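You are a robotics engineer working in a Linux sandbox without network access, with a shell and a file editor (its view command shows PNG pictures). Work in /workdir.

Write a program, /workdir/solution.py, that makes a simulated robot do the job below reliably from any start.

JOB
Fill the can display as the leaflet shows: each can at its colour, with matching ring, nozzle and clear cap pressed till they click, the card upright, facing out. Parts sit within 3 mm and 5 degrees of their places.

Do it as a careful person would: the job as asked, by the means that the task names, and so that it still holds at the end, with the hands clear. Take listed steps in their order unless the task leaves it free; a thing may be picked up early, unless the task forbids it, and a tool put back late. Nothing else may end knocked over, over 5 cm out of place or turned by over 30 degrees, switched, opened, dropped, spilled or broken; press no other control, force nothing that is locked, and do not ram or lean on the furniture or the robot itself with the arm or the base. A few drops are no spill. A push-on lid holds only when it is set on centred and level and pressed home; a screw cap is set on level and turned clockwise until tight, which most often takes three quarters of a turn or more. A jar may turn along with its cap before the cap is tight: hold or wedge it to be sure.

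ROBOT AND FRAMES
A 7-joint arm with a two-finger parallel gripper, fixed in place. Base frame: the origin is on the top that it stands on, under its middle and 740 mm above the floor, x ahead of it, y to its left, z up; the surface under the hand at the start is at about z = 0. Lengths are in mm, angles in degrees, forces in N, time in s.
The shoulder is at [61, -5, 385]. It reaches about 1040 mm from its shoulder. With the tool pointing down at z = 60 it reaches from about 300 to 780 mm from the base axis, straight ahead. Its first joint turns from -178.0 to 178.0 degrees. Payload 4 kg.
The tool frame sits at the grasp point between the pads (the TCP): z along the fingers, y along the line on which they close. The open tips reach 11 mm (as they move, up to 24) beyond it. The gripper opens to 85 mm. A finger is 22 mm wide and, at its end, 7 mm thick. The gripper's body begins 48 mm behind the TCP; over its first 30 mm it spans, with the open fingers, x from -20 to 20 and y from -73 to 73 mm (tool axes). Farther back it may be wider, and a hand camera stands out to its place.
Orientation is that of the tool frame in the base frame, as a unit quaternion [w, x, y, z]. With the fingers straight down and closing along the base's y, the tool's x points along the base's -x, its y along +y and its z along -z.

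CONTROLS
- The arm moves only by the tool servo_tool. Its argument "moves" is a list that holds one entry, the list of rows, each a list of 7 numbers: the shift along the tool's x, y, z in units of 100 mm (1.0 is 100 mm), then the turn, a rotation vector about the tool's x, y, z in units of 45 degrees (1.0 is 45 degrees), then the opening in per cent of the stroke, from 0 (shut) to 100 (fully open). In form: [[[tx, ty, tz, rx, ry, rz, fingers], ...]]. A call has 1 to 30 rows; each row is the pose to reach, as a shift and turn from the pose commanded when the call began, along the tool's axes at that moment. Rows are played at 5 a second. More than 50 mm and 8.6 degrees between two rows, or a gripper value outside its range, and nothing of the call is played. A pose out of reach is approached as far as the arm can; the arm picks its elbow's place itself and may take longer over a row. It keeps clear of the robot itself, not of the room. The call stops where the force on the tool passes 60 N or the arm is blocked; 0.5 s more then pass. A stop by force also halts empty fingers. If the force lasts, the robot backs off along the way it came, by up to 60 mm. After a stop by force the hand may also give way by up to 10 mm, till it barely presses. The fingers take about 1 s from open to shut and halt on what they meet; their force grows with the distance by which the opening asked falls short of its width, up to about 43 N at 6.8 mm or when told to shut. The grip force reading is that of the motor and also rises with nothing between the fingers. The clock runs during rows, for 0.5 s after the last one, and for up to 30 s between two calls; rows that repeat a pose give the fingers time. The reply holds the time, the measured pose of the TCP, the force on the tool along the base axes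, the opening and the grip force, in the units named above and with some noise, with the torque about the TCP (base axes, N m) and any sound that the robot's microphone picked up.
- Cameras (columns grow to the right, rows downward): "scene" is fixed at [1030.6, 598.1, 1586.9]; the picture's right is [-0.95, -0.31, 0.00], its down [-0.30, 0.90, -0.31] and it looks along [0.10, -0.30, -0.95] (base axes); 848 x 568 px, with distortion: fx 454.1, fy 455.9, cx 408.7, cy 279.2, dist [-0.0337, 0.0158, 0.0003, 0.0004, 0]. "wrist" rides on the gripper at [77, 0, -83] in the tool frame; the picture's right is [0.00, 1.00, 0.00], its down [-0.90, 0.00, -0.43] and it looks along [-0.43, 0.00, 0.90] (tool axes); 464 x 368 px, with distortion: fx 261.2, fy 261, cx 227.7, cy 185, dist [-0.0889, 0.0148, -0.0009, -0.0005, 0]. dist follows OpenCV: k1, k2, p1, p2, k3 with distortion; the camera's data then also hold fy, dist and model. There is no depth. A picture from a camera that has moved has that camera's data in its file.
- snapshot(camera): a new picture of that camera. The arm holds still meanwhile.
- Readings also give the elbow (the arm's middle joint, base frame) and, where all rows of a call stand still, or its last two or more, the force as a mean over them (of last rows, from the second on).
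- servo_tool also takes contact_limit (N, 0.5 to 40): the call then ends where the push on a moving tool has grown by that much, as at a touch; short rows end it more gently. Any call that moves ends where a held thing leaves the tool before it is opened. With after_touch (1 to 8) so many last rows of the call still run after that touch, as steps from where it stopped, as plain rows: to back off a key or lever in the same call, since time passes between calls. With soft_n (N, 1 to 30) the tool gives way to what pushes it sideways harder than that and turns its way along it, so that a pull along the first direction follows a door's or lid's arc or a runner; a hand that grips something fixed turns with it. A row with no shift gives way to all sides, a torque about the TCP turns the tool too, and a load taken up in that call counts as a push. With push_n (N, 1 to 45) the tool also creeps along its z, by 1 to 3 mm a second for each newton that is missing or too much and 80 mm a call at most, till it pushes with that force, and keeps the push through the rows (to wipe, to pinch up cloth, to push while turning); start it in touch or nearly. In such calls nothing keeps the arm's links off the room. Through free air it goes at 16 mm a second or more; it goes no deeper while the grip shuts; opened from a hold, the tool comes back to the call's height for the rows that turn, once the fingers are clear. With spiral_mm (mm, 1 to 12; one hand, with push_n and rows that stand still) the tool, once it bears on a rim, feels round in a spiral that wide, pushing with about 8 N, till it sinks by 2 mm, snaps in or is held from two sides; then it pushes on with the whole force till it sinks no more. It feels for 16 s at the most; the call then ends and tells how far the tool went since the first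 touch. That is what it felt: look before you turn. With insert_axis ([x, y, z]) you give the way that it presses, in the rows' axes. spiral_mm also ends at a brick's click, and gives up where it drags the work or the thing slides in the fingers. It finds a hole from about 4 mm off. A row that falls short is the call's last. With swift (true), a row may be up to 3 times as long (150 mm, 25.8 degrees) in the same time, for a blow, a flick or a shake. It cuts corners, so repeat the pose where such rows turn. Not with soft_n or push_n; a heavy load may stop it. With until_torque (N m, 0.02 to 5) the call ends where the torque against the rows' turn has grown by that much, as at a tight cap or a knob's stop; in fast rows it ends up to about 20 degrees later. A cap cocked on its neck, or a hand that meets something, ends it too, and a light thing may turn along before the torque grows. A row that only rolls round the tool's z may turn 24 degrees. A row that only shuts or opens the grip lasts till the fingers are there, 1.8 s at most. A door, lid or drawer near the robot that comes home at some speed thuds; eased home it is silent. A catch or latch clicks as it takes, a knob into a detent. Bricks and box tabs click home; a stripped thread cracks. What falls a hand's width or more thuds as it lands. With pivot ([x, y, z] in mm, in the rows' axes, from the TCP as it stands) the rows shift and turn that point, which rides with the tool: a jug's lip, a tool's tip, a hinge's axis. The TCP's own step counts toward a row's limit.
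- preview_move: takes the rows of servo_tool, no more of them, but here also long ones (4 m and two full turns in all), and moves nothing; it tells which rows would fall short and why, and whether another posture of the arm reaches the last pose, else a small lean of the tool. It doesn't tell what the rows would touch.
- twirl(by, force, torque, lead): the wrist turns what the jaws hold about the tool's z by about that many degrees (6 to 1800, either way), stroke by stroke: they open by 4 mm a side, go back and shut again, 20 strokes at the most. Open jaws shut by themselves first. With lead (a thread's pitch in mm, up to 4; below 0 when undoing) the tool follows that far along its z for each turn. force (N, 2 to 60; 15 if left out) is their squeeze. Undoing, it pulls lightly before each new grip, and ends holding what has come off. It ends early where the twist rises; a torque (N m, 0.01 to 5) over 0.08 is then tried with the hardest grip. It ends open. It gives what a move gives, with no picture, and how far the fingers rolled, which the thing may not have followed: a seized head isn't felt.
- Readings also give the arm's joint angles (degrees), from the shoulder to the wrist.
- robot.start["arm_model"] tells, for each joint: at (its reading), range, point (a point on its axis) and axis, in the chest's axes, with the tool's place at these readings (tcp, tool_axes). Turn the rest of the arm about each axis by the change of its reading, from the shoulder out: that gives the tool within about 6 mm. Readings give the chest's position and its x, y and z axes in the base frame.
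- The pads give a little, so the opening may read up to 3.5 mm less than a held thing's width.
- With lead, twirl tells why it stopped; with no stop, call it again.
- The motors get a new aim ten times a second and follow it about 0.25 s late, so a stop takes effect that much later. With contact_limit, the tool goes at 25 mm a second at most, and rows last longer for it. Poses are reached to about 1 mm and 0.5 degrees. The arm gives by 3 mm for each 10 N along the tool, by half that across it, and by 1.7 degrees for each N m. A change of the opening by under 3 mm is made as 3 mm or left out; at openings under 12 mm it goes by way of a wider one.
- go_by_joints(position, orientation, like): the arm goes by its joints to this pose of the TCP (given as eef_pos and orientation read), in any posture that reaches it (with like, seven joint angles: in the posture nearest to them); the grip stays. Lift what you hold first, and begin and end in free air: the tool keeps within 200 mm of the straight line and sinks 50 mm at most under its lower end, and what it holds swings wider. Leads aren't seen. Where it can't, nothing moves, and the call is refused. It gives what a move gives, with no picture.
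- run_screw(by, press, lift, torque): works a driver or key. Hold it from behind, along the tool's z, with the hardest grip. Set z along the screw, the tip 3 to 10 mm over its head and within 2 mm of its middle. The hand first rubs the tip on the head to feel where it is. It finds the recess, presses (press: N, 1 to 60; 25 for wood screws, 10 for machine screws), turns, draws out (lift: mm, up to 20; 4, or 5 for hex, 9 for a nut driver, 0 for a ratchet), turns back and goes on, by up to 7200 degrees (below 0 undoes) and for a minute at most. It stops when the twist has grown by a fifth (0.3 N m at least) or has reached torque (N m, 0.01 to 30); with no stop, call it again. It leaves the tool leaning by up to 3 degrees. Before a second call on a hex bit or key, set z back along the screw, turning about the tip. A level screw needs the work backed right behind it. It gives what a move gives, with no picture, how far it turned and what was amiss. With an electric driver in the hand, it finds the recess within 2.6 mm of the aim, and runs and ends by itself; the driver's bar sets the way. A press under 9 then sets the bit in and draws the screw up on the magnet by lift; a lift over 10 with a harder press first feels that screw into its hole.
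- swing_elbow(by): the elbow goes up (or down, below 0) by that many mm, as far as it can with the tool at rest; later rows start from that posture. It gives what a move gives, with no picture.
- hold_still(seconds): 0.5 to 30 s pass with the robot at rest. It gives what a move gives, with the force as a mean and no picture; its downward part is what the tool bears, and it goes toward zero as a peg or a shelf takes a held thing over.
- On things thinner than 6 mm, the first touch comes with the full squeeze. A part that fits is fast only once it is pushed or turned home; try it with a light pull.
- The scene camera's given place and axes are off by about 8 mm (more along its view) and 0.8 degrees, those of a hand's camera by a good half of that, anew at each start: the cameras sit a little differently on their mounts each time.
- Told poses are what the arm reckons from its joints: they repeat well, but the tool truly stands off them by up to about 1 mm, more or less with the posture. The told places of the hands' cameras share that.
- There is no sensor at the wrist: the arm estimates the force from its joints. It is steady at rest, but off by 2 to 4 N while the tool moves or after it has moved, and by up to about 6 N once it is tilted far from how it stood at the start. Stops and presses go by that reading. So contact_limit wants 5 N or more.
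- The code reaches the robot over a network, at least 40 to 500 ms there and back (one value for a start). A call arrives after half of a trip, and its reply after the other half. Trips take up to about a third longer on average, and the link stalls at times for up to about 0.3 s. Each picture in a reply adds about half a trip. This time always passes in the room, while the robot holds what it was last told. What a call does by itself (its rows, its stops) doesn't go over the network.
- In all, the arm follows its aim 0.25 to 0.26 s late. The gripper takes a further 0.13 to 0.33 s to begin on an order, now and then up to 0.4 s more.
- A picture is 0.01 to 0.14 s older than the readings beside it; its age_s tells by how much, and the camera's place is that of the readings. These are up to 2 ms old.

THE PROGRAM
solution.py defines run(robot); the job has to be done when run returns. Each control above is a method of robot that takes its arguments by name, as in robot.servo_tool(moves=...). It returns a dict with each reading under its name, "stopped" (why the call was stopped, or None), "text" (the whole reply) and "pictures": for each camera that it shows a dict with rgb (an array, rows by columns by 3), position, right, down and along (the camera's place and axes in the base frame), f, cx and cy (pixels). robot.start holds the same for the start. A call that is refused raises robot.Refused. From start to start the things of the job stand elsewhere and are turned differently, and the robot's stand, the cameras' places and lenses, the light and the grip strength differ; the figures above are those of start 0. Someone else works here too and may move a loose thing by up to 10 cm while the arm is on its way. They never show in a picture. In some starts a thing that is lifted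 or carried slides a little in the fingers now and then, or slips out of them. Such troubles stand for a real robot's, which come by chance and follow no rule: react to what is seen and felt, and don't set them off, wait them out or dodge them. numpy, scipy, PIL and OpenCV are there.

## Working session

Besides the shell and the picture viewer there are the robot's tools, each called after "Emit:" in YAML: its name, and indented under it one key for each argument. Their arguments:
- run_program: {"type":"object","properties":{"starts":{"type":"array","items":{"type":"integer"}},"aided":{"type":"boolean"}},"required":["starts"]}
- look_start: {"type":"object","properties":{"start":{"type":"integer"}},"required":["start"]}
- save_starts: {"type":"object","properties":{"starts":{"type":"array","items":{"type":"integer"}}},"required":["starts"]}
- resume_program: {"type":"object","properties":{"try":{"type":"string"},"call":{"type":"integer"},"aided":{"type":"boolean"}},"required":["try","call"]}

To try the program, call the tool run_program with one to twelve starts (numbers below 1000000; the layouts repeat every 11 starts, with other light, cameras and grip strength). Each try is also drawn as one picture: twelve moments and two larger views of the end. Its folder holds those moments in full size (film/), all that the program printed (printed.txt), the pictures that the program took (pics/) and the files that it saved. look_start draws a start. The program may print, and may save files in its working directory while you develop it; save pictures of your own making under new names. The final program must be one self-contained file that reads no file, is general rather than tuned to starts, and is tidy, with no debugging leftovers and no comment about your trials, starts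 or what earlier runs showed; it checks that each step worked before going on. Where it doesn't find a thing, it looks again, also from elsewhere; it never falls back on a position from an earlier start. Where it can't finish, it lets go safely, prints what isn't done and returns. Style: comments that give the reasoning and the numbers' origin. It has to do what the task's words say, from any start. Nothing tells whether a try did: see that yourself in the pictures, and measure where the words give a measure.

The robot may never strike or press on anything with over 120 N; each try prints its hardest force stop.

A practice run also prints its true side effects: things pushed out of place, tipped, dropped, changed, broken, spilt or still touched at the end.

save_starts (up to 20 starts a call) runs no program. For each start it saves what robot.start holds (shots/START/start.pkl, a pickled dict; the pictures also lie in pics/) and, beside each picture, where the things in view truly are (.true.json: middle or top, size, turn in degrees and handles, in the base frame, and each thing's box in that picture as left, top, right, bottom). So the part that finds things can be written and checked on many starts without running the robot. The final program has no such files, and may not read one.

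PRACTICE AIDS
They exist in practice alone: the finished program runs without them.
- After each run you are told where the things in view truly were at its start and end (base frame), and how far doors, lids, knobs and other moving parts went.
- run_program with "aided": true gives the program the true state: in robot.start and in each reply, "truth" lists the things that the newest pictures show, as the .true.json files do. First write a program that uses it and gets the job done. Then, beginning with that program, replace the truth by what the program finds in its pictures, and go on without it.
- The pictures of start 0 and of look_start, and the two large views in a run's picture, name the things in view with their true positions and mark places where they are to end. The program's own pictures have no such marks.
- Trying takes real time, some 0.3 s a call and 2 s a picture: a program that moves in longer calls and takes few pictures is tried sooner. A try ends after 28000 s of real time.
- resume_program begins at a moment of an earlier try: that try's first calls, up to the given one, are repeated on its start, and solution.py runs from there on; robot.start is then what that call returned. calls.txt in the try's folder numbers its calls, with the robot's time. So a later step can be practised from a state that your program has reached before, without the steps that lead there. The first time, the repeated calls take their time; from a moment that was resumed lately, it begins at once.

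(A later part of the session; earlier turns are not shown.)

```bash
cd /workdir/my; cat src/b_things.py; cat src/z_debug.py
```

```text
# ------------------------------------------------------------------------------------ things
# All sizes were measured in close pictures, to about 0.3 mm. An outline is a list of
# (points, cue): a line that runs anticlockwise round a region as the eye sees it, and the cue
# (see View.edges) by which that region stands out. Eyes are given in the thing's own frame.

COLOURS = ('red', 'yellow', 'green', 'blue')
POCKET_X = dict(zip(COLOURS, (-108, -36, 36, 108)))
SLIDE = np.array([1, 1, 0, 0, 0, .3])       # how a thing may be off that stands flat: x, y and yaw


def rectangle(x, y, length, width, z, steps):
    corners = np.array([[-1, -1], [1, -1], [1, 1], [-1, 1], [-1, -1]]) * [length, width] / 2
    sides = [np.linspace(*corners[i:i + 2], steps[i % 2], endpoint=False) for i in range(4)]
    line = np.vstack(sides + [corners[:1]]) + [x, y]
    return np.c_[line, np.full(len(line), z)]


def cylindrical(radius, angle, z):
    return np.stack(np.broadcast_arrays(radius * np.cos(angle), radius * np.sin(angle), z), -1)


def arc(eyes, radius, z, half=180, steps=16):
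    """That part of a circle round the axis which lies within half degrees of the eye's side."""
    angles = np.radians(half * np.linspace(-1, 1, steps + 1))
    return cylindrical(radius, np.arctan2(eyes[:, 1:2], eyes[:, :1]) + angles, z)


def sleeve(eyes, r0, z0, r1, z1, ends=True):
    """The outline of a cone's wall from z0 to z1, with or without its end faces."""
    height = eyes[:, 2:]
    off_axis = np.hypot(eyes[:, :1], eyes[:, 1:2]) + 1e-9
    half = np.arccos(np.clip((r0 + (r1 - r0) * (height - z0) / (z1 - z0)) / off_axis, -1, 1))
    # An end face that is in view is bounded by its far arc, a hidden one by its near arc.
    low = 2 * half - 2 * np.pi * (ends & (height < z0))
    high = 2 * np.pi * (ends & (height > z1)) - 2 * half
    along, up = np.arange(12) / 12, np.arange(3) / 3
    angle = np.hstack([low * along - half, half + 0 * up, high * along + half, 0 * up - half, -half])
    level = np.r_[0 * along, up, 1 + 0 * along, 1 - up, 0]
    return cylindrical(r0 + (r1 - r0) * level, np.arctan2(eyes[:, 1:2], eyes[:, :1]) + angle,
                       z0 + (z1 - z0) * level)


class Thing:
    """A rigid box or cylinder. Its frame T lies in the middle of its underside, z up through it."""
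    round = seated = False
    # The least Scene.presence that counts. Real things give 0.6 to 1 and bare places 0.2; the plainer a
    # thing's outline, the more it gets from the edges of other things.
    evident = .4

    def __init__(self, name, T=None, size=None, colour=None):
        self.name, self.T, self.colour = name, T, colour
        self.size = np.array(size or self.size, float)
        self.width, self.height = self.size[1:]

    @property
    def centre(self):
        return self.T[:3, 3] + self.T[:3, 2] * self.height / 2

    @property
    def top(self):
        return apply(self.T, self.skin())[:, 2].max()

    def marks(self, eyes):
        """Those lines of its outline that tell it from other things."""
        return [(line, cue) for line, cue in self.outline(eyes) if cue in TINTS]

    def shows_from(self, eye):
        return norm(eye - self.centre) < 400

    def leeway(self, reach):
        """How far a fit may take it along and about the base axes, from a start that is this near."""
        return reach * SLIDE

    def skin(self):
        """Points whose hull is the thing."""
        if self.round:
            angle, z = grid(np.radians(np.arange(0, 360, 22.5)), [0, self.height])
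            return cylindrical(self.width / 2, angle, z)
        return np.stack(grid(np.linspace(-.5, .5, 7), np.linspace(-.5, .5, 3), [0, 1]), -1) * self.size

    def beyond(self, x, y, z):
        """How far points in its own frame lie outside each of its pairs of faces."""
        ends = abs(z - self.height / 2) - self.height / 2
        if self.round:
            return np.hypot(x, y) - self.width / 2, ends
        return abs(x) - self.size[0] / 2, abs(y) - self.width / 2, ends

    def distance(self, points, T=None):
        local = apply(inv(self.T if T is None else T), points)
        beyond = np.array(self.beyond(*np.moveaxis(local, -1, 0)))
        return norm(np.maximum(beyond, 0), axis=0) + np.minimum(beyond.max(0), 0)


class Holder(Thing):
    size = (300, 105, 30)

    def outline(self, eyes):
        patches = [(rectangle(x, -21, 48, 18, 30.3, (4, 2)), colour) for colour, x in POCKET_X.items()]
        return patches + [(rectangle(0, 0, 300, 105, 30, (16, 6)), 'any')]


class Leaflet(Thing):
    """An A3 sheet that leans back by 30 degrees over a foot plate; T lies under its lower edge."""
    size = (422, 195, 268)
    SHEET = pose([0, 0, 7], about(X, 59.5))
    PRINT = apply(SHEET, np.stack(grid(np.linspace(-200, 200, 24), np.linspace(10, 290, 17), [0]), -1))

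    def outline(self, eyes):
        return [(apply(self.SHEET, rectangle(0, 150.5, 421, 301, 0, (10, 7))), 'paper')]

    def skin(self):
        x, y = grid(np.linspace(-213, 213, 15), np.linspace(0, 1, 11))
        return np.vstack([apply(self.SHEET, np.c_[x, 304 * y, 0 * y]), np.c_[x, self.width * y, 0 * y]])

    def beyond(self, x, y, z):
        return abs(x) - 211, y - self.width, z - self.height, (z - 7) * .508 - y * .862


class Part(Thing):
    """A thing to be fitted.

    seat: its place in the holder's frame.   short: how far above that the hand is to bring it.
    entry: how much higher still it meets its mate.   engaged: resting no higher than this, it is in.
    snaps: it needs a push.
    holds: heights for the grip, best first.   wall: the heights between which pads can bear on it.
    bearing: how much of that makes a firm grip.
    """
    round = snaps = True
    short = sunk = 0        # sunk: how much of it is hidden in the holder just now

    def __init__(self, kind, colour=None):
        super().__init__(f'{colour} {kind}' if colour else kind, colour=colour)
        self.pocket, self.last_seen, self.along = colour, None, X       # along: its x axis when last seen
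        self.missed_at, self.shunned = [], []       # where it was looked for in vain; hand poses that failed
        self.pivot = 41 if kind == 'can' else self.height / 2       # the middle of what shows best

    @property
    def seat(self):
        return pose([POCKET_X[self.pocket], 18, self.seat_z])

    @property
    def toppled(self):
        return bool(self.T[2, 2] < .7)

    @property
    def lying(self):
        return bool(abs(self.T[2, 2]) < .7)

    @property
    def needs_standing(self):
        """Standing it up first shows which way up it is, and allows a grip that is firm enough for the push."""
        return self.snaps and self.toppled

    @property
    def telling(self):
        """The line, if any, along which to look at it: which way up a lying part is shows only at its ends."""
        return self.T[:3, 2] * (self.snaps and self.lying)

    def leeway(self, reach):
        return [reach, reach, 2, 6, 6, 6]

    def paint(self, eyes):
        """Places on it whose colour tells it from the table and the boards, if it has any."""

    def wrong_way_up(self, view, eye):
        """A vote, for parts whose outline is much the same either way up."""
        return 0

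    def balls(self):
        """The part as balls (x, y, z, radius), for carrying it past other things."""
        radius = self.width / 2 if self.round else 8
        x, z = grid([0] if self.round else np.linspace(-48, 48, 5),
                    np.linspace(radius * .7, self.height - radius * .7, 4))
        return np.c_[x, 0 * x, z, np.full(len(x), radius * 1.15)]


class Can(Part):
    size = (45, 45, 125)
    seat_z, entry, engaged, snaps = 8, 22, 10, False
    holds, wall, bearing = (84, 60, 35), (2, 100), 28

    def outline(self, eyes):
        lowest = max(self.sunk, 3)
        shoulder = sleeve(eyes, 22.5, 79, 22.5, 101)[:, 12:]
        return [(sleeve(eyes, 22.5, lowest, 22.5, 79, ends=False), self.colour),    # the label
                (arc(eyes, 22.5, 96.5, 60, 6), 'bright'),                           # over its black band
                (shoulder, 'any'), (shoulder[:, 3:-3], 'white'),
                (arc(eyes, 10.7, 117.8, steps=12), 'any')]                          # the valve cup

    def shows_from(self, eye):
        """Seen at a glancing angle, the label only mirrors the table."""
        x, y, z = apply(inv(self.T), eye[None])[0]
        return super().shows_from(eye) and np.hypot(x, y) - 22.5 > .25 * abs(z - 50)

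    def paint(self, eyes):
        return np.hstack([arc(eyes, 22.5, z, 50, 4) for z in (28, 40, 52, 64, 74)])

    def skin(self):
        body = super().skin()
        return np.vstack([body * [1, 1, 104 / 125], body * [.5, .5, 1]])

    def beyond(self, x, y, z):
        # The last face cuts the corner off between the shoulder and the valve.
        return (*super().beyond(x, y, z), (np.hypot(x, y) - 22.5) * .8 + (z - 104) * .6)


class Ring(Part):
    size, evident = (39, 39, 12), .5
    seat_z, entry, engaged = 112.5, 21, 7
    holds, wall, bearing = (6,), (0, 11), 9

    def outline(self, eyes):
        above = eyes[:, 2:] > 6
        # Of the bore's far end, an arc shows through its near end: the shorter, the more slanting the view.
        slant = np.hypot(eyes[:, :1], eyes[:, 1:2]) / (abs(eyes[:, 2:] - 6) + 1e-9)
        half = np.degrees(np.arccos(np.minimum(slant * 12 / 23, 1))) * np.where(above, -.8, .8)
        return [(sleeve(eyes, 19.2, 0, 18.3, 11.2), self.colour),
                (arc(eyes, 11.5, 12. * above), 'any'),
                (arc(-eyes, 12.4, 12. * ~above, half, 4), self.colour),
                (arc(eyes, 19.2 - above, 11.4 * above, 60, 6), 'any')]

    def paint(self, eyes):
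        """The top may be blown out by the light; the wall shows only from the side."""
        top, wall = arc(eyes, 15, 12. * (eyes[:, 2:] > 6), steps=8), arc(eyes, 18.7, 5, 60, 8)
        return np.hstack([top, wall]) if norm(eyes[0, :2]) > .5 * abs(eyes[0, 2]) else top


class Nozzle(Part):
    size, evident = (14.8, 14.8, 16), .55
    seat_z, entry, engaged = 126, 7.5, 12
    holds, wall, bearing = (9,), (0, 15.5), 12

    def outline(self, eyes):
        body, end = sleeve(eyes, 7.4, 0, 7.4, 15.3), 16. * (eyes[:, 2:] > 8)
        return [(body, 'white'), (body, 'any'), (arc(eyes, 6.7, end, 80, 6), 'any')]

    def marks(self, eyes):
        # Of a standing one only the top is sure to catch the light.
        return super().marks(eyes) if self.lying else [(arc(eyes, 6.7, 16 * (not self.toppled)), 'white')]

    def leeway(self, reach):
        return [reach, reach, 2, 0, 0, 6]           # too small to tell a tilt by, or to rest tilted

    def shading(self):
        """Places on it, their normals and how bright they should be: the more so the more they face up."""
        angle, z = grid(np.radians(HEADINGS), [4, 12])
        points = np.vstack([cylindrical(7.4, angle, z), cylindrical(4.5, angle, 16 * (z > 8))])
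        normals = np.vstack([cylindrical(1, angle, 0), cylindrical(0, angle, np.sign(z - 8))]) @ self.T[:3, :3].T
        return apply(self.T, points), normals, .65 + .35 * normals[:, 2]

    def wrong_way_up(self, view, eye):
        """The light varies by under 0.05 of its mean over the plain top, and by 0.1 to 0.4 over the
        underside, where the bore is."""
        facing = (eye[2] - 8) / norm(eye - 8 * Z)
        end = cylindrical(*grid([0, 1.5, 3, 4.2], np.radians(HEADINGS[::3])), 16 * (facing > 0))
        light = view.tints(apply(self.T, end))[2]
        return facing ** 3 * np.clip(light.std() / light.mean() - .08, -.06, .06)


class Cap(Part):
    size, evident = (46.4, 46.4, 39), .6
    seat_z, entry, engaged = 108.5, 34, 11
    holds, wall, bearing = (28, 20), (0, 37), 22

    def outline(self, eyes):
        return [(sleeve(eyes, 23.1, 0, 23.1, 37.5), 'clear'),
                (arc(eyes, 21.8, 39. * (eyes[:, 2:] > 20), 70, 6), 'any')]


class Card(Part):
    """Its printed, purple face looks along its -y; the back and the edges are white."""
    size, evident, round = (110, 4, 65), .75, False
    # The hand does not fit any deeper between the caps, so the card slides the last bit down its slot.
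    seat_z, short, entry, engaged, snaps = 8, 12, 10, -2, False
    holds, wall, bearing = (59, 45), (0, 65), 26

    @property
    def seat(self):
        return pose([0, -40, self.seat_z])

    @property
    def telling(self):
        return self.T[:3, 1] * (not self.lying)

    def leeway(self, reach):
        return [2 * reach, 2 * reach, 2, 3, 3, 5]

    def corners(self, eyes):
        """Round its silhouette: the corners are low on faces in view, and at the top on hidden ones."""
        left, right, face = np.where([eyes[:, 0] > -55, eyes[:, 0] < 55, abs(eyes[:, 1]) < 2], 65., self.sunk)
        top = np.full(len(eyes), 65.)
        z = np.stack([top, top, right, right, face, face, left, left, top], 1)
        x, y = np.array([[-1, 1, 1, 1, 1, -1, -1, -1, -1], [-1, -1, -1, 1, 1, 1, 1, -1, -1]]) * [[55], [2.1]]
        return np.stack(np.broadcast_arrays(x, y, z), -1)

    def outline(self, eyes):
        side = np.sign(eyes[:, None, 1:2])
        if self.lying:
            return [(rectangle(0, 32.5, 110, 65, 2, (6, 4))[:, [0, 2, 1]] * (side * Y + X + Z), 'any')]
        corners = self.corners(eyes) * (side * Y + X + Z)
        top = rectangle(0, 0, 110, 4.4, 65, (8, 1)) * (side * (X + Y) + Z)
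        sides = [np.linspace(corners[:, i], corners[:, i + 1], steps, endpoint=False, axis=1)
                 for i, steps in enumerate((6, 4, 1, 4, 6, 4, 1, 4))]
        # The upper edge is brighter than all behind it, but not always than the face in front of it.
        return [(top[:, :9], 'edge'), (top[:, 8:], 'any'), (np.hstack(sides + [corners[:, -1:]]), 'any')]

    marks = outline

    def paint(self, eyes):
        if abs(eyes[0, 1]) > .25 * norm(eyes[0]):
            return np.stack(grid(np.linspace(-45, 45, 7), [0], [28, 42, 56]), -1)[None]

    def ends(self, eyes):
        """The short edges: seen edge-on, they alone tell where it is along its length. An end face in
        shade shows only by its upper edge, one in the light only by its lower edge."""
        lower = [self.corners(eyes)[:, i:i + 2] for i in (2, 6)]
        return [(line, 'edge') for line in lower + [line * [1, 1, 0] + 65 * Z for line in lower]]
# ===== development only =====
import os, pickle, time, traceback
np.set_printoptions(suppress=True, precision=1, linewidth=200)
cv2.setNumThreads(1)
_MAXT=12
_MODE=open('/workdir/my/mode.txt').read().split()
class _D: troubles=0; calls=0; t=0; depth=0; truth=None; states={}; job=None; f=None; pic=0; cands=[]
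def log(*a):
    if _D.f is None: _D.f=open('log.txt','a')
    print('%4d %6.1f c%4.0f '%(_D.calls,_D.t,time.process_time())+' '*_D.depth, *a, file=_D.f, flush=True)
class _Robot:
    def __init__(s, r): s._r=r; s.start=r.start; s.Refused=r.Refused
    def __getattr__(s, n):
        def call(**k):
            try: r=getattr(s._r,n)(**k)
            except s.Refused as e:
                _D.calls+=1; log('REFUSED',n,e); raise
            _D.calls+=1; _D.t=r.get('time',_D.t)
            if r.get('truth') is not None and n=='snapshot': _D.truth=r['truth']
            if n=='snapshot': _D.pic=_D.calls; log('pic',_D.calls)
            else:
                log('.',n[:5],len(k['moves'][0]) if 'moves' in k else '', 'T' if 'contact_limit' in k else '',np.array(r['eef_pos']),'F',np.array(r.get('mean force',r['force'])),'op',r['opening'],'g',r['gripper_force'],
                    'q',np.round(r['joint angles']).astype(int) if n[0]=='g' else '', r['stopped'] or '', r.get('heard') or '')
            return r
        return call
def _name(n):
    for a,b in ((' pocket',''),(' colour',''),('spray ',''),('clear over',''),('can display ',''),('display ','')): n=n.replace(a,b)
    return n
def _true(p,T=None):
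    if _D.truth is None: return ''
    T=p.T if T is None else T
    if T is None: return 'lost'
    tr=_D.truth; 
    if isinstance(tr,dict): tr=tr.get('things') or [t for v in tr.values() for t in (v['things'] if isinstance(v,dict) else v)]
    c=[t for t in tr if _name(t['name'])==p.name]
    if not c: return 'nt'
    ce=T[:3,3]+T[:3,2]*p.height/2
    t=min(c,key=lambda t:norm(ce-t['centre']))
    dy='' if p.round else ' dyaw%.1f'%((np.degrees(np.arctan2(T[1,0],T[0,0]))-t['yaw']+180)%360-180)
    return 'ERR %s tilt %.0f/%.0f%s'%(ce-t['centre'],angle_from_up(T[:3,2]),t.get('tilt',0),dy)
def _desc(p,T=None):
    T=p.T if T is None else T
    if T is None: return p.name+' None'
    return '%s %s t%.0f y%.0f %s'%(p.name,T[:3,3]+T[:3,2]*p.height/2,angle_from_up(T[:3,2]),np.degrees(np.arctan2(T[1,0],T[0,0])),_true(p,T))
def _wrap(cls,name,after=None,enter=True):
    if not hasattr(cls,name): return
    f=getattr(cls,name)
    def g(self,*a,**k):
        if enter: log('>',name,*[x.name if isinstance(x,Thing) else x for x in a if isinstance(x,(Thing,str,int,float))]); _D.depth+=1
        try: r=f(self,*a,**k)
        except Trouble as e:
            if not hasattr(e,'told'):
                e.told=1; log('!! TROUBLE',e); _D.troubles+=1
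                if _D.troubles>=_MAXT: raise RuntimeError('too many troubles')
            raise
        finally: _D.depth-=enter
        if after: after(self,r,*a)
        return r
    setattr(cls,name,g)
def _snap(sc):
    return dict(stand=[(f.T,tuple(f.size)) for f in sc.fixtures[3:]],offset=sc.camera.offset,tint=copy.copy(sc.camera.table_tint),table=sc.table and (sc.table.T,tuple(sc.table.size)),boards=[(b.T,tuple(b.size)) for b in sc.boards],
                things=[{k:copy.deepcopy(v) for k,v in vars(t).items() if k!='original'} for t in (sc.leaflet,sc.holder,*sc.parts)])
def _restore(sc,s):
    sc.fixtures+=[Thing('stand',*f) for f in s.get('stand',[])]
    sc.camera.offset,sc.camera.table_tint,sc.table=s['offset'],s['tint'],Thing('table',*s['table']); sc.boards=[Thing('board',T,z) for T,z in s['boards']]
    for t,d in zip((sc.leaflet,sc.holder,*sc.parts),s['things']): vars(t).update(d)
def _fit(sc,r,things,views,*a):
    s=_snap(sc)
    for v in views[-3:]: _D.states[v.n]=dict(s,opening=v.opening,subject=things[0].name,held=[(h.name,h.T) for h in v.held])
def _look(arm,v): v.n=_D.pic; _D.states[v.n]=dict(_snap(arm.scene),opening=v.opening,subject=None,held=[(h.name,h.T) for h in v.held])
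def _dump(): pickle.dump(_D.states,open('states.pkl','wb'))
def _lean(T): return 'lean%.0f head%.0f'%(angle_from_up(-T[:3,2]),np.degrees(np.arctan2(T[1,1],T[0,1]))-90)
_wrap(Scene,'fit',_fit,False); _wrap(Arm,'look',_look,False)
_wrap(Scene,'calibrate',lambda s,r,*a:log('offset',s.camera.offset[:3,3],turn_between(np.eye(4),s.camera.offset),_desc(s.holder)),False)
_wrap(Scene,'find',lambda s,r,p,*a:log('find',[_desc(q) for q in s.parts if q.name==p.name and not q.seated]),False)
_wrap(Scene,'locate',None,False)
Scene.report_candidate=lambda s,p,pl,score,pr,vi: pr>.3 and log('   cand',p.name,p.centre.round(),'t%.0f s%.0f p%.2f v%.1f'%(angle_from_up(p.T[:3,2]),score,pr,vi))
Scene.report_merit=lambda s,m: log('leaflet',m*100,s.leaflet.T[:2,3])
_wrap(Job,'card_is_home',lambda j,r:log('card home',r,_desc(j.scene.card),(inv(j.scene.home(j.scene.card))@j.scene.card.T)[:3,3]))
Job.report_grip=lambda j,P,sc,v: log('gripfit',' | '.join('%s p%.0f s%s'%((inv(P[0])@T)[[0,2],3],turn_between(P[0],T)[1],s.round()) for T,s in zip(P,sc.T)))
for n in 'survey sweep search search_holder find_again pick deliver set_down regrip_card insert leave press_home withdraw drag_card turn_card tip_card_up lay_card_down'.split(): _wrap(Job,n)
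_wrap(Job,'lead_card_in',lambda j,r,*a:log('led',r))
_wrap(Job,'inspect',lambda j,r,p:log('=',_desc(p),'pres',[round(float(j.scene.presence(p,[v])[0]),2) for v in r]))
_wrap(Job,'check_place',lambda j,r,p,v:log('place',_desc(p),'pres %.2f %.2f'%j.scene.presence(p,v[-1:])),False)
_wrap(Job,'check_grip',lambda j,r,v:log('grip',j.arm.grip[:3,3],'pitch %.1f'%np.degrees(np.arctan2(j.arm.grip[0,2],j.arm.grip[2,2])),_desc(j.arm.load,v.tool@j.arm.grip)),False)
_wrap(Job,'check_display',lambda j,r,v,pk:log('display',r,_desc(j.scene.holder),'pres %.2f %.2f'%j.scene.presence(j.scene.holder,v[-1:]),[_desc(p) for p in j.scene.stack(pk)[:1]]),False)
_wrap(Planner,'take',lambda s,r,p,*a:a or r[1] is None or log('take c%.1f'%r[0],r[1][:3,3],_lean(r[1]),'q',r[2].round()),False)
_wrap(Planner,'bring',lambda s,r,p,*a:log('bring',r[0],r[1][:3,3],_lean(r[1]),'q',r[2].round()),False)
_wrap(Arm,'take',lambda s,r,p:log('took',s.grip[:3,3],'pitch %.1f'%np.degrees(np.arctan2(s.grip[0,2],s.grip[2,2]))),False)
_wrap(Arm,'press',lambda s,r,*a:log('pressed',r),False)
_fp=Job.fit_part
def _fit_part(j,p):
    if p.seated: return
    pickle.dump(dict(_snap(j.scene),asked=j.arm.asked),open('ck_%d.pkl'%_D.calls,'wb')); _dump()
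    log('#### PART',p.name,p.pocket); _fp(j,p)
Job.fit_part=_fit_part
def _report(j):
    for p in j.scene.known([j.scene.leaflet]): log('SURVEY',_desc(p))
    log('SURVEY lost',[p.name for p in j.scene.parts if p.T is None])
_wrap(Job,'survey',lambda j,r:_report(j),False)
if 'survey' in _MODE:
    def _fill(j):
        j.survey(); _dump()
        for p in j.scene.parts[3:]:
            try: j.inspect(p)
            except Trouble: pass
    Job.fill=_fill
_run=run
def run(robot):
    r=_Robot(robot); _D.t=robot.start['time']
    if robot.start['time']>1:
        path=min((l.split() for l in open('/workdir/my/resume.txt') if l.strip()),key=lambda l:abs(float(l[1])-robot.start['time']))[0]; _D.calls=int(path.split('_')[-1][:-4])
        def survey(j):
            s=pickle.load(open(path,'rb')); _restore(j.scene,s); j.arm.asked=s['asked']; j.arm.unknown_below=0
        Job.survey=survey
    try: _run(r)
    except Exception:
        log(traceback.format_exc()); print(traceback.format_exc()[-200:])
    finally: _dump(); log('END')
```

```bash
cd /workdir/my; for s in 44 45 46 47 48 50 51 52 54 55; do echo "== $s"; grep -h "card home" ../runs/036_start$s/log.txt | cut -c1-200; done; ls ../runs/036_start47; cat lg.sh; cat ov.py
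```

```text
== 44
 572  959.3 c  88     card home True card [486.   77.4  40.7] t3 y-30 ERR [ 0.  -2.6 -0.3] tilt 3/0 dyaw-0.3 [-0.  -0.   0.3]
== 45
 611 1379.1 c  97     card home True card [716.  113.2  39.2] t3 y124 ERR [ 1.   0.2 -1.8] tilt 3/0 dyaw-0.3 [ 0.   0.  -1.3]
== 46
 597 1073.8 c  88     card home True card [672.8  30.3  41.1] t3 y23 ERR [ 1.8 -1.7  0.1] tilt 3/0 dyaw-0.1 [ 0.  -0.   0.6]
== 47
 590 1122.0 c  91     card home False card [522.2 231.9  39.9] t0 y-7 ERR [ 0.2 -0.1 -1.1] tilt 0/3 dyaw-180.0 [ 0.   0.  -0.6]
== 48
 591 1267.0 c  91     card home False card [583.5 122.1  40.9] t3 y-39 ERR [ 0.5  1.1 -0.1] tilt 3/0 dyaw-180.0 [ 0.  -0.   0.5]
== 50
 686 1355.2 c  95     card home False card [355.7 361.1  40.7] t4 y8 ERR [-0.3  2.1 -0.3] tilt 4/0 dyaw-179.9 [-0.  -0.   0.3]
== 51
 665 1134.3 c  99     card home False card [421.1 331.8  38.6] t2 y-109 ERR [-1.9  0.8 -2.4] tilt 2/3 dyaw179.9 [ 0.   0.  -1.9]
== 52
 677 1308.6 c  98     card home False card [615.7  68.5  36.8] t4 y67 ERR [-1.3 -1.5 -4.2] tilt 4/3 dyaw179.5 [ 0.  -0.  -3.6]
== 54
 574  964.0 c  79     card home False card [496.2 -80.6  39.7] t1 y-57 ERR [ 0.2  0.4 -1.3] tilt 1/3 dyaw179.8 [ 0.   0.  -0.8]
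== 55
 582 1100.2 c  96     card home True card [484.   78.7  40.5] t1 y-30 ERR [-1.  -0.3 -0.5] tilt 1/3 dyaw-0.4 [-0.  0.  0.]
calls.txt
ck_124.pkl
ck_151.pkl
ck_182.pkl
ck_212.pkl
ck_244.pkl
ck_274.pkl
ck_305.pkl
ck_335.pkl
ck_366.pkl
ck_397.pkl
ck_430.pkl
ck_503.pkl
ck_51.pkl
ck_528.pkl
ck_553.pkl
ck_75.pkl
ck_99.pkl
film
film.png
log.txt
pics
printed.txt
solution.py
states.pkl
#!/bin/bash
# lg.sh RUN FROM TO [all]  : compact log
f=$(ls -d /workdir/runs/$1* | head -1)/log.txt
awk -v a=$2 -v b=$3 '$1>=a && $1<=b' $f | sed -E 's/^ *([0-9]+) +([0-9]+)\.[0-9] c *[0-9]+ +/\1 /; s/  +/ /g; s/\[ /[/g; s/ \]/]/g' | { if [ "$4" = all ]; then grep -v " cand \| pic "; else grep -v "^[0-9]* \. \| pic \| cand "; fi; } | cut -c1-${W:-200}
# python my/ov.py RUN n1,n2,... [cols] [z]   overlays of a run's pictures with the scene as fitted
from off import *
import pickle
def restore(s):
    sc=Scene(); sc.camera.offset,sc.camera.table_tint,sc.table=s['offset'],s['tint'],Thing('table',*s['table']) if isinstance(s['table'],tuple) else None; sc.boards=[Thing('board',T,z) for T,z in s['boards']]
    for t,d in zip((sc.leaflet,sc.holder,*sc.parts),s['things']): vars(t).update(d)
    sc.fixtures+=[Thing('stand',*f) for f in s.get('stand',[])]
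    return sc
def rundir(r): return glob.glob(f'/workdir/runs/{r}*')[0] if not os.path.isdir(f'/workdir/runs/{r}') else f'/workdir/runs/{r}'
def picfile(d,n):
    ns=[int(l.split()[0]) for l in open(d+'/log.txt') if ' pic ' in l]
    fs=sorted(glob.glob(d+'/pics/*wrist.png'),key=lambda f:int(os.path.basename(f).split('_')[0]))
    return fs[-len(ns):][ns.index(n)]
def getview(d,n,sc,st):
    v=mkview(sc.camera,picfile(d,n),st['opening']); v.n=n
    for name,T in st['held']:
        o=next((p for p in sc.parts if p.name==name and p.T is None),None) or min((p for p in sc.parts if p.name==name),key=lambda p:norm(p.T-T))
        h=copy.copy(o); h.T=T; h.gripped=True; v.held.append(h)
    return v
if __name__=='__main__':
    d=rundir(sys.argv[1]); S=pickle.load(open(d+'/states.pkl','rb')); ims=[]
    a=sys.argv[2]
    ns=[n for n in S if int(a.split('-')[0])<=n<=int(a.split('-')[1])] if '-' in a else map(int,a.split(','))
    cols=int(sys.argv[3]) if len(sys.argv)>3 else 3
    for n in ns:
        st=S[n]; sc=restore(st); v=getview(d,n,sc,st)
        sub=[t for t in sc.known() if t.name==st['subject']]
        if len(sys.argv)>4 and sub:
            t=min(sub,key=lambda t:norm(t.centre-v.tool[:3,3])); im=zoom(v,t,px=1400//cols)
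        else: im=overlay(v,sc.known()+v.held,min(1400/cols/464,2))
        cv2.putText(im,str(n),(5,20),0,.7,(255,255,0),2); ims.append(im)
    montage(ims,cols,'/workdir/my/a.png')
```

```bash
cd /workdir/my; cat src/f_arm.py src/g_plan.py
```

```text
# ------------------------------------------------------------------------------------ moving

STROKE = 85
TOUCH = 7           # the force estimate is off by up to 4 N in motion, so a touch must be firmer than that
BERTH = 45          # the room that the arm leaves round things on its way


class Dropped(Trouble):
    """The part is no longer between the fingers."""


class Arm:
    """Moves the robot, clear of all that the scene holds. T is the tool's measured pose and aim the
    commanded one; the load is the part in the fingers, and grip its pose in the tool frame."""

    def __init__(self, robot, scene):
        self.robot, self.scene = robot, scene
        self.load = self.grip = None
        self.asked = 100
        self.clicks = 0
        self.unknown_below = 290        # until they are found, things may reach as high as the leaflet
        self.note(robot.start)

    def note(self, reply, aim=None):
        w, *xyz = reply['orientation']
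        self.T = pose(reply['eef_pos'], Rotation.from_quat([*xyz, w]).as_matrix())
        self.aim = self.T if aim is None or reply.get('stopped') else aim
        self.joints, self.opening = np.array(reply['joint angles']), reply['opening']
        self.force = np.array(reply.get('mean force', reply['force']))
        self.clicks += any(sound in str(reply.get('heard')) for sound in ('snap', 'click'))
        # The pads give by up to 3.5 mm.
        if self.load and self.opening < max(self.load.width - 4, self.load.width * .4):
            part, self.load = self.load, None
            part.last_seen, part.along = self.T[:3, 3] * [1, 1, 0], (self.T @ self.grip)[:3, 0]
            raise Dropped(f'the {part.name} slipped out of the fingers')
        return reply.get('stopped')

    def look(self):
        view = View(self.scene.camera, self.robot.snapshot(camera='wrist')['pictures']['wrist'], self.opening)
        if self.load:
            held = copy.copy(self.load)
            held.T = view.tool @ self.grip
            view.held = [held]
        return view

    # -- room

    def clearance(self, joints, opening=None, loaded=True, ignore=(), floor=0):
        """The least gap between the arm, in each of these postures, and anything else."""
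        balls = hand_balls(self.opening if opening is None else opening)
        if loaded and self.load:
            balls = np.vstack([balls, np.c_[apply(self.grip, self.load.balls()[:, :3]), self.load.balls()[:, 3]]])
        tools, elbows, wrists = forward(joints)
        forearm = np.stack([wrists + (elbows - wrists) * k for k in (0, .25, .5)], 1)
        centres = np.concatenate([apply(tools, balls[:, :3]), forearm], 1)
        radii = np.r_[balls[:, 3], [52] * 3]
        below = [centres[..., 2] - max(floor, self.unknown_below)] + [b.distance(centres) for b in self.scene.boards]
        gaps = np.min(below, 0) - radii
        # The height of a surface is known far better than the place of a thing.
        gaps = np.minimum(gaps * 8, gaps + 14)
        if self.scene.table is not None:
            gaps = np.minimum(gaps, self.scene.inside_room(centres) - radii)
        low, high = centres.min((0, 1)), centres.max((0, 1))
        for thing in self.scene.obstacles(ignore):
            if norm(thing.centre - thing.centre.clip(low, high)) < norm(thing.size) + 52 + BERTH:
                gaps = np.minimum(gaps, thing.distance(centres) - radii)
        return gaps.min(1)

    def raised(self, joints):
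        """The posture itself and higher ones like it, drawn in where the arm is too short."""
        T = forward(joints)[0]
        inward = (SHOULDER - T[:3, 3]) * [1, 1, 0]
        result = [joints]
        for rise in (50, 120, 200, 300):
            options = postures(shifted(T, rise * Z + np.outer([0, .08, .16, .25, -.2, -.5], inward)))
            for pair in options:
                change = np.nan_to_num(abs(pair - joints).max(1), nan=np.inf)
                if change.min() < 100:
                    result.append(pair[change.argmin()])
                    break
        return result

    def route(self, goal):
        """The shortest chain of straight joint moves that keeps its berth, less near its two ends."""
        ends = np.array([self.joints, goal])
        end_places, end_gaps = forward(ends)[0][:, :3, 3], self.clearance(ends)
        nodes = self.raised(self.joints), self.raised(goal)
        checked = {}

        def lack(a, b):
            key = a.tobytes(), b.tobytes()
            if key not in checked:
                path = np.linspace(a, b, int(abs(b - a).max() / 2.5) + 2)
                away = norm(forward(path)[0][:, None, :3, 3] - end_places, axis=-1)
                wanted = np.minimum((end_gaps * .8 + away * .2).min(1), BERTH)
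                gaps = self.clearance(path)
                checked[key] = np.inf if gaps.min() < min(5, end_gaps.min() - 2) else (wanted - gaps).max()
            return checked[key]

        # With the upper arm upright and the forearm level, the hand is above everything.
        hubs = ends.copy()
        hubs[:, 1:4] = 5, 0, 85
        chains = [[self.joints] + [a] * (i > 0) + list(hubs[via]) + [b] * (j > 0) + [goal]
                  for (i, a), (j, b) in itertools.product(*map(enumerate, nodes)) for via in ([], [0], [1], [0, 1])]
        chains.sort(key=lambda chain: (abs(np.diff(chain, axis=0)).max(1) + 25).sum())
        best, least = None, np.inf
        for chain in chains:
            worst = max(lack(a, b) for a, b in zip(chain, chain[1:]))
            if worst < least:
                best, least = chain, worst
            if least <= 0:
                break
        if best is None:
            raise Trouble('no clear way for the arm')
        return best

    # -- moves

    def travel(self, goal):
        """Go to a posture, round whatever is in the way."""
        chain = self.route(goal)
        for a, b in zip(chain, chain[1:]):
            # go_by_joints leaves the straight joint move where its arc is too wide, so swings go in pieces.
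            for joints in np.linspace(a, b, int((abs(b - a) / [65, 50, 90, 60, 170, 90, 340]).max()) + 2)[1:]:
                T = forward(joints)[0]
                *xyz, w = Rotation.from_matrix(T[:3, :3]).as_quat().tolist()
                try:
                    stopped = self.note(self.robot.go_by_joints(
                        position=T[:3, 3].tolist(), orientation=[w, *xyz], like=joints.tolist()), T)
                except self.robot.Refused:
                    stopped = self.follow(forward(np.linspace(self.joints, joints, 6)[1:])[0])
                if norm(self.force) > 20 or 'force' in str(stopped) or 'blocked' in str(stopped):
                    raise Halt('the arm ran into something')
                if stopped or norm(self.T[:3, 3] - T[:3, 3]) > 25:
                    raise Trouble(f'the arm did not get through ({stopped})')

    def play(self, poses, **options):
        rows = [[*(inv(self.aim) @ T)[:3, 3] / 100, *turn_between(self.aim, T) / 45, self.asked] for T in poses]
        return self.note(self.robot.servo_tool(moves=[np.array(rows).tolist()], **options), poses[-1])

    def follow(self, corners, step=40, rest=1, **options):
        """Go along straight lines through poses, and rest there for some rows as the motors catch up."""
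        poses = []
        for a, b in zip([self.aim, *corners], corners):
            shift, turn = b[:3, 3] - a[:3, 3], turn_between(a, b)
            count = int(max(norm(shift) / step, norm(turn) / 7)) + 1
            poses += [pose(a[:3, 3] + shift * k, a[:3, :3] @ spin(turn * k)) for k in np.arange(1, count + 1) / count]
        while len(poses) + rest > 30:
            stopped = self.play(poses[:20], **options)
            if stopped:
                return stopped
            poses = poses[20:]
        return self.play(poses + poses[-1:] * rest, **options)

    def reach(self, T):
        """Go straight to a pose. Each new aim is missed by up to 0.5 mm along each axis, at random,
        so only a larger miss is worth correcting."""
        start, rest = self.aim, self.force
        for _ in range(3):
            stopped = self.follow([T], step=25, rest=2)
            if abs(self.T - T)[:3, 3].max() < 1 and norm(turn_between(self.T, T)) < 1:
                return
            self.aim = self.T
            if stopped or norm(self.force - rest) > TOUCH + 2:
                self.follow([start], step=25)
                raise Trouble('the hand met something on its way')
        if norm((self.T - T)[:3, 3]) > 4:
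            raise Trouble('the hand fell short of its place')

    def rise(self, by):
        self.follow([shifted(self.aim, by * Z)], step=25)

    def feel(self, T):
        """Move slowly to a pose, and tell whether something was touched on the way."""
        start = self.aim
        touched = bool(self.follow([T], step=4, rest=2, contact_limit=TOUCH))
        if touched:
            # The aim stays on the line, as far along as the tool got.
            way = (T - start)[:3, 3]
            self.aim = pose(start[:3, 3] + way * (way @ (self.T - start)[:3, 3]) / (way @ way), T[:3, :3])
        return touched

    def press(self, force):
        """Push straight down till a click or that force, then take the load off. Tell if it clicked."""
        clicks = self.clicks
        self.play([self.aim] * 3)
        start, rest = self.aim, self.force[2]
        while self.clicks == clicks and self.force[2] - rest < force and self.aim[2, 3] > start[2, 3] - 30:
            # The arm gives 1 mm for 1.7 N, and partly sideways, which would drag the light holder along.
            sideways = (.7 * (start - self.T)[:2, 3]).clip(-1, 1)
            if self.play([shifted(self.aim, [*sideways, -2.5])] * 3):
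                break
        self.play([shifted(start, (self.T - start)[2, 3] * Z)] * 3)
        return self.clicks > clicks

    def fingers(self, opening):
        self.asked = min(100 * opening / STROKE, 100)
        self.play([self.aim] * 2)

    def take(self, part):
        """Shut the fingers on a part where the scene has it."""
        self.fingers(0)
        if not max(part.width - 4, part.width * .4) < self.opening < part.width + 3:
            self.fingers(part.width + 2 * PLAY)
            raise Trouble(f'the fingers did not close on the {part.name}')
        self.load, self.grip = part, squared(inv(self.T) @ part.T, part)
        part.T, part.sunk = None, 0

    def release(self, play=6):
        part, self.load = self.load, None
        part.T = self.T @ self.grip
        self.fingers(part.width + 2 * play)


def squared(grip, part):
    """A part's pose in the tool frame, as flat pads leave it: in the middle and square to them."""
    pitch = np.degrees(np.arctan2(grip[0, 2], grip[2, 2]))
    facing = 180 * (not part.round and grip[1, 1] < 0)
    return pose(grip[:3, 3] * [1, 0, 1], about(Y, pitch) @ about(Z, facing))


# ------------------------------------------------------------------------- choosing hand poses

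PLAY = 8            # between each open finger and a part: several times the error of a fit


def crowding(gap):
    """The cost of passing a thing by this gap."""
    return np.where(gap > 2.5, 3 * np.maximum(1 - gap / 20, 0) ** 2, np.inf)


def firmness(part, grip):
    """How much of the part's wall the pads (22 by 37 mm) bear on, as a share of what is needed."""
    x, _, z = np.moveaxis(apply(grip, np.outer(np.linspace(*part.wall, 60), Z)), -1, 0)
    tip = fingertip(part.width)
    borne = (part.wall[1] - part.wall[0]) * ((abs(x) < 10.5) & (z < tip) & (z > tip - 37)).mean(-1)
    return np.minimum(borne / part.bearing, 1)


def unfitness(part, grip):
    """The cost of bringing a part home in a grip. A push would twist it out of a scant one, and a deep
    grip of the card brings the hand too near the caps."""
    firm = firmness(part, grip)
    return 15 * np.maximum(.85 - firm, 0) * part.snaps + 30 * (firm > .6) * (not part.round)


def grips(part):
    """The ways to hold a part, as its poses in the tool frame, and what each costs. The hand may
    lean about the line of closing, and the pads may bear nearer their tips or corners."""
    hold, lean, depth, side = grid(part.holds, np.arange(-180, 180, 10), [-1, .5, 2, 4, 6.5, 10, 15], [0, -3, 3, -6, 6])
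    axes = downward(0, lean)
    offset = np.stack([side, 0 * side, depth - fingertip(part.width)], -1)
    held = inv(pose(np.outer(hold, Z) + (axes @ offset[..., None])[..., 0], axes))
    firm, body = firmness(part, held), hand_balls(part.width)[-15:]
    fits = (firm > .35) & ((part.distance(body[:, :3], held) - body[:, 3]).min(1) > 5)
    held, cost = held[fits], (3 * (1 - firm) + .03 * abs(side) + .3 * (hold != part.holds[0]))[fits]
    if part.round:
        return held, cost
    return np.vstack([held, held @ pose(axes=about(Z, 180))]), np.tile(cost, 2)


def upright_grip(card, grip):
    """The card held by the middle of its upper edge, facing the same way as in this grip."""
    tool = pose((card.height + fingertip(card.width) - 14) * Z, downward(180 * (grip[1, 1] < 0)))
    return inv(tool)


class Planner:
    """Chooses where the hand should stand to look at, take or put a thing."""

    def __init__(self, arm):
        self.arm, self.scene = arm, arm.scene
        # Where a part may be brought, each with the cost of the further handling that it leaves.
        self.goals = [(self.seat_poses, 0), (self.standing_poses, 4), (self.lying_poses, 12)]

    def vantage(self, place, distance, earlier, subject, side):
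        """A posture from which the camera sees a place, or several at once: from another side than in the
        earlier views, or from the side asked for."""
        places = np.reshape(place, (-1, 1, 1, 3))
        place = places.mean((0, 1, 2))
        heading, pitch, scale = grid(HEADINGS, [12, 25, 38, 50], [1, 1.25, 1.6])
        axes = downward(heading, pitch - 18)
        # The place is to show a little above the picture's middle, clear of the fingers.
        sight = axes @ about(-Y, 18) @ Z
        eyes = place - sight * (distance * scale)[:, None]
        joints, cost = easiest(pose(eyes - axes @ CAMERA[:3, 3], axes))
        cost = cost / 2 + 2 * (scale - 1) + abs(pitch - 30) / 40 + abs(joints - self.arm.joints).max(1) / 120
        cost += 8 * sight @ side
        for view in earlier:
            other = (place - view.T[:3, 3]) / norm(place - view.T[:3, 3])
            cost += 4 * np.maximum(1 - norm(sight - other, axis=1) / .7, 0)
        if len(subject) == 1:
            cost += [3 * (not subject[0].shows_from(eye)) for eye in eyes]
        rays = places + (eyes[:, None] - places) * np.linspace(.1, 1, 19)[:, None]
        for thing in self.scene.known(subject):
            cost += .3 * np.clip(12 - thing.distance(rays).min((0, 2)), 0, 15)
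        usable = np.flatnonzero(np.isfinite(cost))
        if len(usable):
            cost[usable] += crowding((self.arm.clearance(joints[usable]) - 20) / 2)
        if not np.isfinite(cost).any():
            raise Trouble('no place to look from')
        return joints[np.nanargmin(cost)]

    def rough_costs(self, part, T, tools):
        """What hand poses at a part in pose T cost by their lean and by the arm's posture alone. The
        fingertips' corners must stay above the part's lowest point."""
        lean, sideways = angle_from_up(-tools[..., :3, 2]), abs(tools[..., 2, 1])
        corners = tools[..., 2, 3] + fingertip(part.width) * tools[..., 2, 2] - 10 * abs(tools[..., 2, 0])
        cost = np.full(lean.shape, np.inf)
        usable = (lean < 66) & (sideways < .4) & (corners > apply(T, part.skin())[:, 2].min())
        if usable.any():
            cost[usable] = easiest(tools[usable])[1] + (lean[usable] / 40) ** 2 + 3 * sideways[usable]
        return cost

    def path_costs(self, paths, opening, **surroundings):
        """What each of these series of hand poses costs in strain and crowding, and its postures."""
        both = postures(paths)
        strains = strain(both).max(1)
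        joints = both[np.arange(len(both)), :, strains.argmin(1)]
        cost = strains.min(1) / 2 + abs(np.diff(joints, axis=1)).max((1, 2)) / 60
        usable = np.isfinite(cost)
        cost[~usable] = np.inf
        if usable.any():
            gaps = self.arm.clearance(joints[usable].reshape(-1, 7), opening, False, **surroundings)
            cost[usable] += crowding(gaps.reshape(usable.sum(), -1).min(1))
        return cost, joints

    def best_pose(self, part, tools, rough, rise, play, **surroundings):
        """Of these hand poses at a part, the cheapest that can also be come to from straight above."""
        tools, rough = tools[np.argsort(rough)[:48]], np.sort(rough)[:48]
        column = shifted(tools[:, None], np.outer([0, 12, 30, rise / 2, rise], Z))
        cost, joints = self.path_costs(column, part.width + 2 * play, **surroundings)
        cost += rough
        usable = np.flatnonzero(np.isfinite(cost))
        if not len(usable):
            return np.inf, None, None
        cost[usable] += crowding(self.arm.clearance(joints[usable, 0], part.width, False, **surroundings)) / 2
        return cost.min(), tools[cost.argmin()], joints[cost.argmin(), -1]

    def surroundings(self, part, T):
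        """What counts as being in the way of the hand at a part in pose T. On a can the fingers come
        close to what is under the part, and need only stay above the part's underside."""
        under = [p for p in self.scene.parts if p.seated and norm((p.centre - T[:3, 3])[:2]) < 25 and T[2, 3] > 90]
        return dict(ignore=[part] + under, floor=T[2, 3] if under else 0)

    def take_poses(self, part):
        """The part's frame turned every way that makes no difference, beginning with its y level."""
        if not part.round:
            return part.T[None]
        up = part.T[2, :3]
        return part.T @ pose(axes=about(Z, HEADINGS + np.degrees(np.arctan2(up[1], up[0]))))

    def seat_poses(self, part):
        """The poses in which the part is home. The card may lean out a little in its slot, which takes
        the hand away from the caps."""
        turns = about(Z, HEADINGS) if part.round else about(X, [0, 4])
        return self.scene.home(part) @ pose(part.short * Z, turns)

    def from_front(self, places):
        return norm(places - apply(self.scene.holder.T, -130 * Y[None]), axis=1)

    def spare_places(self, part, radius):
        """A few free, flat spots within easy reach, well apart, and their bearings from the arm."""
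        places = chart_points(0, step=20).reshape(-1, 3)
        places[:, 2] = self.scene.floor(places)
        room = np.min([t.distance(places + 15 * Z) for t in self.scene.obstacles([part])]
                      + [self.scene.inside_table(places)], 0)
        footprint = cylindrical(radius + 30, np.radians(HEADINGS), 0)
        flat = (self.scene.floor(places[:, None] + footprint) == places[:, 2:]).all(1)
        x, y, _ = (places - SHOULDER).T
        merit = np.minimum(room, 150) - np.maximum(abs(np.hypot(x, y) - 520) - 80, 0)
        # The card has only a scant grip for the rest of its way, so that should be short.
        merit -= (.03 if part.round else .6) * self.from_front(places)
        merit -= 2000 * (~flat | (room < radius + 25) | (x < 130))
        chosen = []
        while len(chosen) < 3 and merit.max() > -1000:
            chosen.append(merit.argmax())
            merit[norm(places - places[chosen[-1]], axis=1) < 130] = -np.inf
        if not chosen:
            raise Trouble(f'there is no free spot for the {part.name}')
        return places[chosen, None], np.degrees(np.arctan2(y, x))[chosen, None]

    def standing_poses(self, part):
        """The card stands in the arm's own plane, where the hand rights itself by the wrist's bend alone."""
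        places, bearings = self.spare_places(part, min(part.size[0] / 2, 40))
        return on_surface(places, bearings + (HEADINGS if part.round else [0, 180])).reshape(-1, 4, 4)

    def lying_poses(self, part):
        """The ways to lay a part down from which it is best stood up."""
        places, bearings = self.spare_places(part, part.height / 2)
        poses = on_surface(places + part.width / 2 * Z, bearings + np.arange(0, 360, 90)).reshape(-1, 4, 4)
        poses, trial, costs = poses @ pose(-part.height / 2 * X, about(Y, 90)), copy.copy(part), []
        for trial.T in poses:
            costs.append(self.take(trial, self.goals[:2])[0])
        poses = poses[np.argsort(costs)[:np.isfinite(costs).sum().clip(1, 3)]]
        return np.vstack([poses, poses @ pose(axes=about(Z, 180))])

    def put(self, part, goal, poses, grip):
        """Cost, hand pose and posture above it for bringing a part in this grip to one of a goal's poses."""
        tools = poses @ inv(grip)
        rough = self.rough_costs(part, poses[0], tools)
        if goal == self.seat_poses:
            rough += unfitness(part, grip)
        elif not part.round:
            rough += self.put(part, self.seat_poses, self.seat_poses(part), upright_grip(part, grip))[0]
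            rough += self.from_front(poses[:, :3, 3]) / 100
        return self.best_pose(part, tools, rough, part.entry + HOVER, 6, **self.surroundings(part, poses[0]))

    def bring(self, part, grip, may_insert):
        """Whether a part in this grip is best brought straight home, the hand pose for putting it,
        and the posture above that."""
        best = np.inf, False, None, None
        for goal, extra in self.goals[not may_insert:2 + part.round]:
            if extra < best[0]:
                cost, tool, above = self.put(part, goal, goal(part), grip)
                if cost + extra < best[0]:
                    best = cost + extra, goal == self.seat_poses, tool, above
        if best[2] is not None:
            return best[1:]
        # It sits too badly in the fingers for any of these, so it is just lowered till something touches.
        places, bearings = self.spare_places(part, part.height / 2)
        depth = max(apply(grip, part.skin())[:, 2].max(), fingertip(part.width))
        tools = pose(places + depth * Z, downward(bearings + HEADINGS)).reshape(-1, 4, 4)
        joints, cost = easiest(shifted(tools, HOVER * Z))
        return False, tools[cost.argmin()], joints[cost.argmin()]

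    def take(self, part, goals=None):
        """The cost, the hand pose at which to take a part, and the posture above it: chosen together
        with the pose for putting it, since the grip is the same for both."""
        held, weakness = grips(part)
        tools = self.take_poses(part) @ inv(held)[:, None]
        rough = self.rough_costs(part, part.T, tools)
        for tool in part.shunned:
            rough += 3 * (abs(tools[..., :3, :3] - tool[:3, :3]).max((-1, -2)) < .45)
        usable = np.flatnonzero(np.isfinite(rough.min(1)))
        best = np.inf, None, None
        for goal, extra in goals or self.goals[part.needs_standing:2 + part.round]:
            if extra >= best[0] or not len(usable):
                break
            poses = goal(part)
            turned = self.rough_costs(part, poses[0], poses @ inv(held[usable])[:, None]).min(1)
            turned += unfitness(part, held[usable]) * (goal == self.seat_poses)
            bounds = extra + weakness[usable] + rough[usable].min(1) + turned
            for bound, i in sorted(zip(bounds, usable))[:100]:
                if bound >= best[0]:
                    break
                rise = max(part.top - tools[i, rough[i].argmin(), 2, 3] + 45, 50)
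                cost, tool, joints = self.best_pose(part, tools[i], rough[i], rise,
                                                    PLAY, **self.surroundings(part, part.T))
                cost += extra + weakness[i]
                if cost < best[0]:
                    cost += self.put(part, goal, poses, held[i])[0]
                if cost < best[0]:
                    best = cost, tool, joints
        return best

    def flat_room(self, places):
        """The gap between low places and the things on the table, or its edge."""
        scene = self.scene
        gaps = [thing.distance(places * [1, 1, 0] + 15 * Z) for thing in scene.obstacles(scene.parts)]
        return np.min(gaps + [scene.inside_table(places)], 0)

    def slide(self, goals, costs):
        """Which of these poses of the flat card, each with its own cost, it is best slid to, and the first
        straight leg of the way: one corner will do to get round the holder or a board."""
        card = self.scene.card
        ends = apply(goals, card.pivot * Z[None])
        rims = (apply(goals, rectangle(0, 32.5, 110, 65, 0, (4, 2))[:, [0, 2, 1]]) - ends)[:, None]
        corners = np.vstack([card.centre, chart_points(0, card.centre[:2], (400, 400), 50).reshape(-1, 3)])
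        corners = corners[np.r_[True, np.isfinite(easiest(pose(corners[1:] + 30 * Z, downward(0)))[1])]]

        def leg(*stops):
            # 1 for each 100 mm, and far more for running into a board's side or a thing, or off the table.
            a, b = np.broadcast_arrays(*stops, ends)[:2]
            middles = np.linspace(a, b, 16)
            way = middles[..., None, :] + rims
            climbs = (np.diff(self.scene.floor(way), axis=0) > 0).any(-1) & (self.scene.floor(middles[:-1]) == 0)
            gaps = self.flat_room(way).min(-1)
            hits = np.maximum(np.clip(gaps[:1] - 1, -12, 3) - gaps, 0).max(0)
            return norm((b - a)[..., :2], axis=-1) / 100 + 3 * climbs.sum(0) + 5 * hits

        total = costs[:, None] + leg(card.centre, corners) + leg(corners, ends) + np.arange(len(corners)).clip(0, 1)
        if not total.min() < 60:
            raise Trouble('the fallen card is hemmed in')
        best, corner = np.unravel_index(total.argmin(), total.shape)
        return best, ((corners[corner] if corner else ends[best, 0]) - card.centre) * [1, 1, 0]

    def tipping_place(self):
        """The best pose for the flat card with its lower edge against the holder, and the next leg of its way
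        to just short of that."""
        scene, card, holder = self.scene, self.scene.card, self.scene.holder
        # The holder's sides, anticlockwise from its blue end: only at these places do the cans leave room for the hand.
        sides = np.array([pose(axes=about(Z, 90 * i)) @ pose([holder.size[i % 2] / 2, along, 2])
                          for i, alongs in enumerate([[-25], [], [25], range(-105, 106, 35)]) for along in alongs])
        places = holder.T @ sides @ pose(axes=about(Y, 90) @ about(Z, 90 * np.sign(card.T[2, 1])))
        # The card, and the fingertips beyond it, need bare table. Off the holder's middle, a push would turn it.
        needed = apply(places, np.vstack([rectangle(0, 42, 116, 68, 0, (4, 2)),
                                          rectangle(0, 95, 70, 36, 0, (3, 1))])[:, [0, 2, 1]])
        costs = 8 * ((scene.floor(needed) > 0) | (self.flat_room(needed) < 0)).sum(1) + abs(sides[:, :2, 3]).min(1) / 100
        costs += 2 * (places[:, :3, 0] @ card.T[:3, 0] < .95)
        tips = apply(places, np.outer([100, 42, 15], Z)) + np.outer([35, 35, 78], Z)
        headings = [[heading_of(place) + side] for place in places for side in (90, -90)]
        costs += self.path_costs(pose(tips.repeat(2, 0), downward(headings)), 50, ignore=[card])[0].reshape(-1, 2).min(1)
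        best, way = self.slide(places @ pose(8 * Z), costs)
        return places[best], way

    def turning_way(self, place):
        """The next leg of the flat card's way to where it has level room to be turned, not far from a place."""
        card = self.scene.card
        shifts = chart_points(0, (0, 0), (300, 300), 15).reshape(-1, 3)
        yards = (card.centre + shifts)[:, None] + cylindrical(68, np.radians(HEADINGS), 0)
        costs = 8 * ((np.ptp(self.scene.floor(yards), axis=1) > 0) + 5 * (self.flat_room(yards).min(1) < 0))
        costs = costs + norm(card.centre + shifts - place[:3, 3], axis=1) / 200 + shifts.any(1)
        near = np.argsort(costs + norm(shifts, axis=1) / 100)[:90:3]
        return self.slide(shifted(card.T, shifts[near]), costs[near])[1]
```

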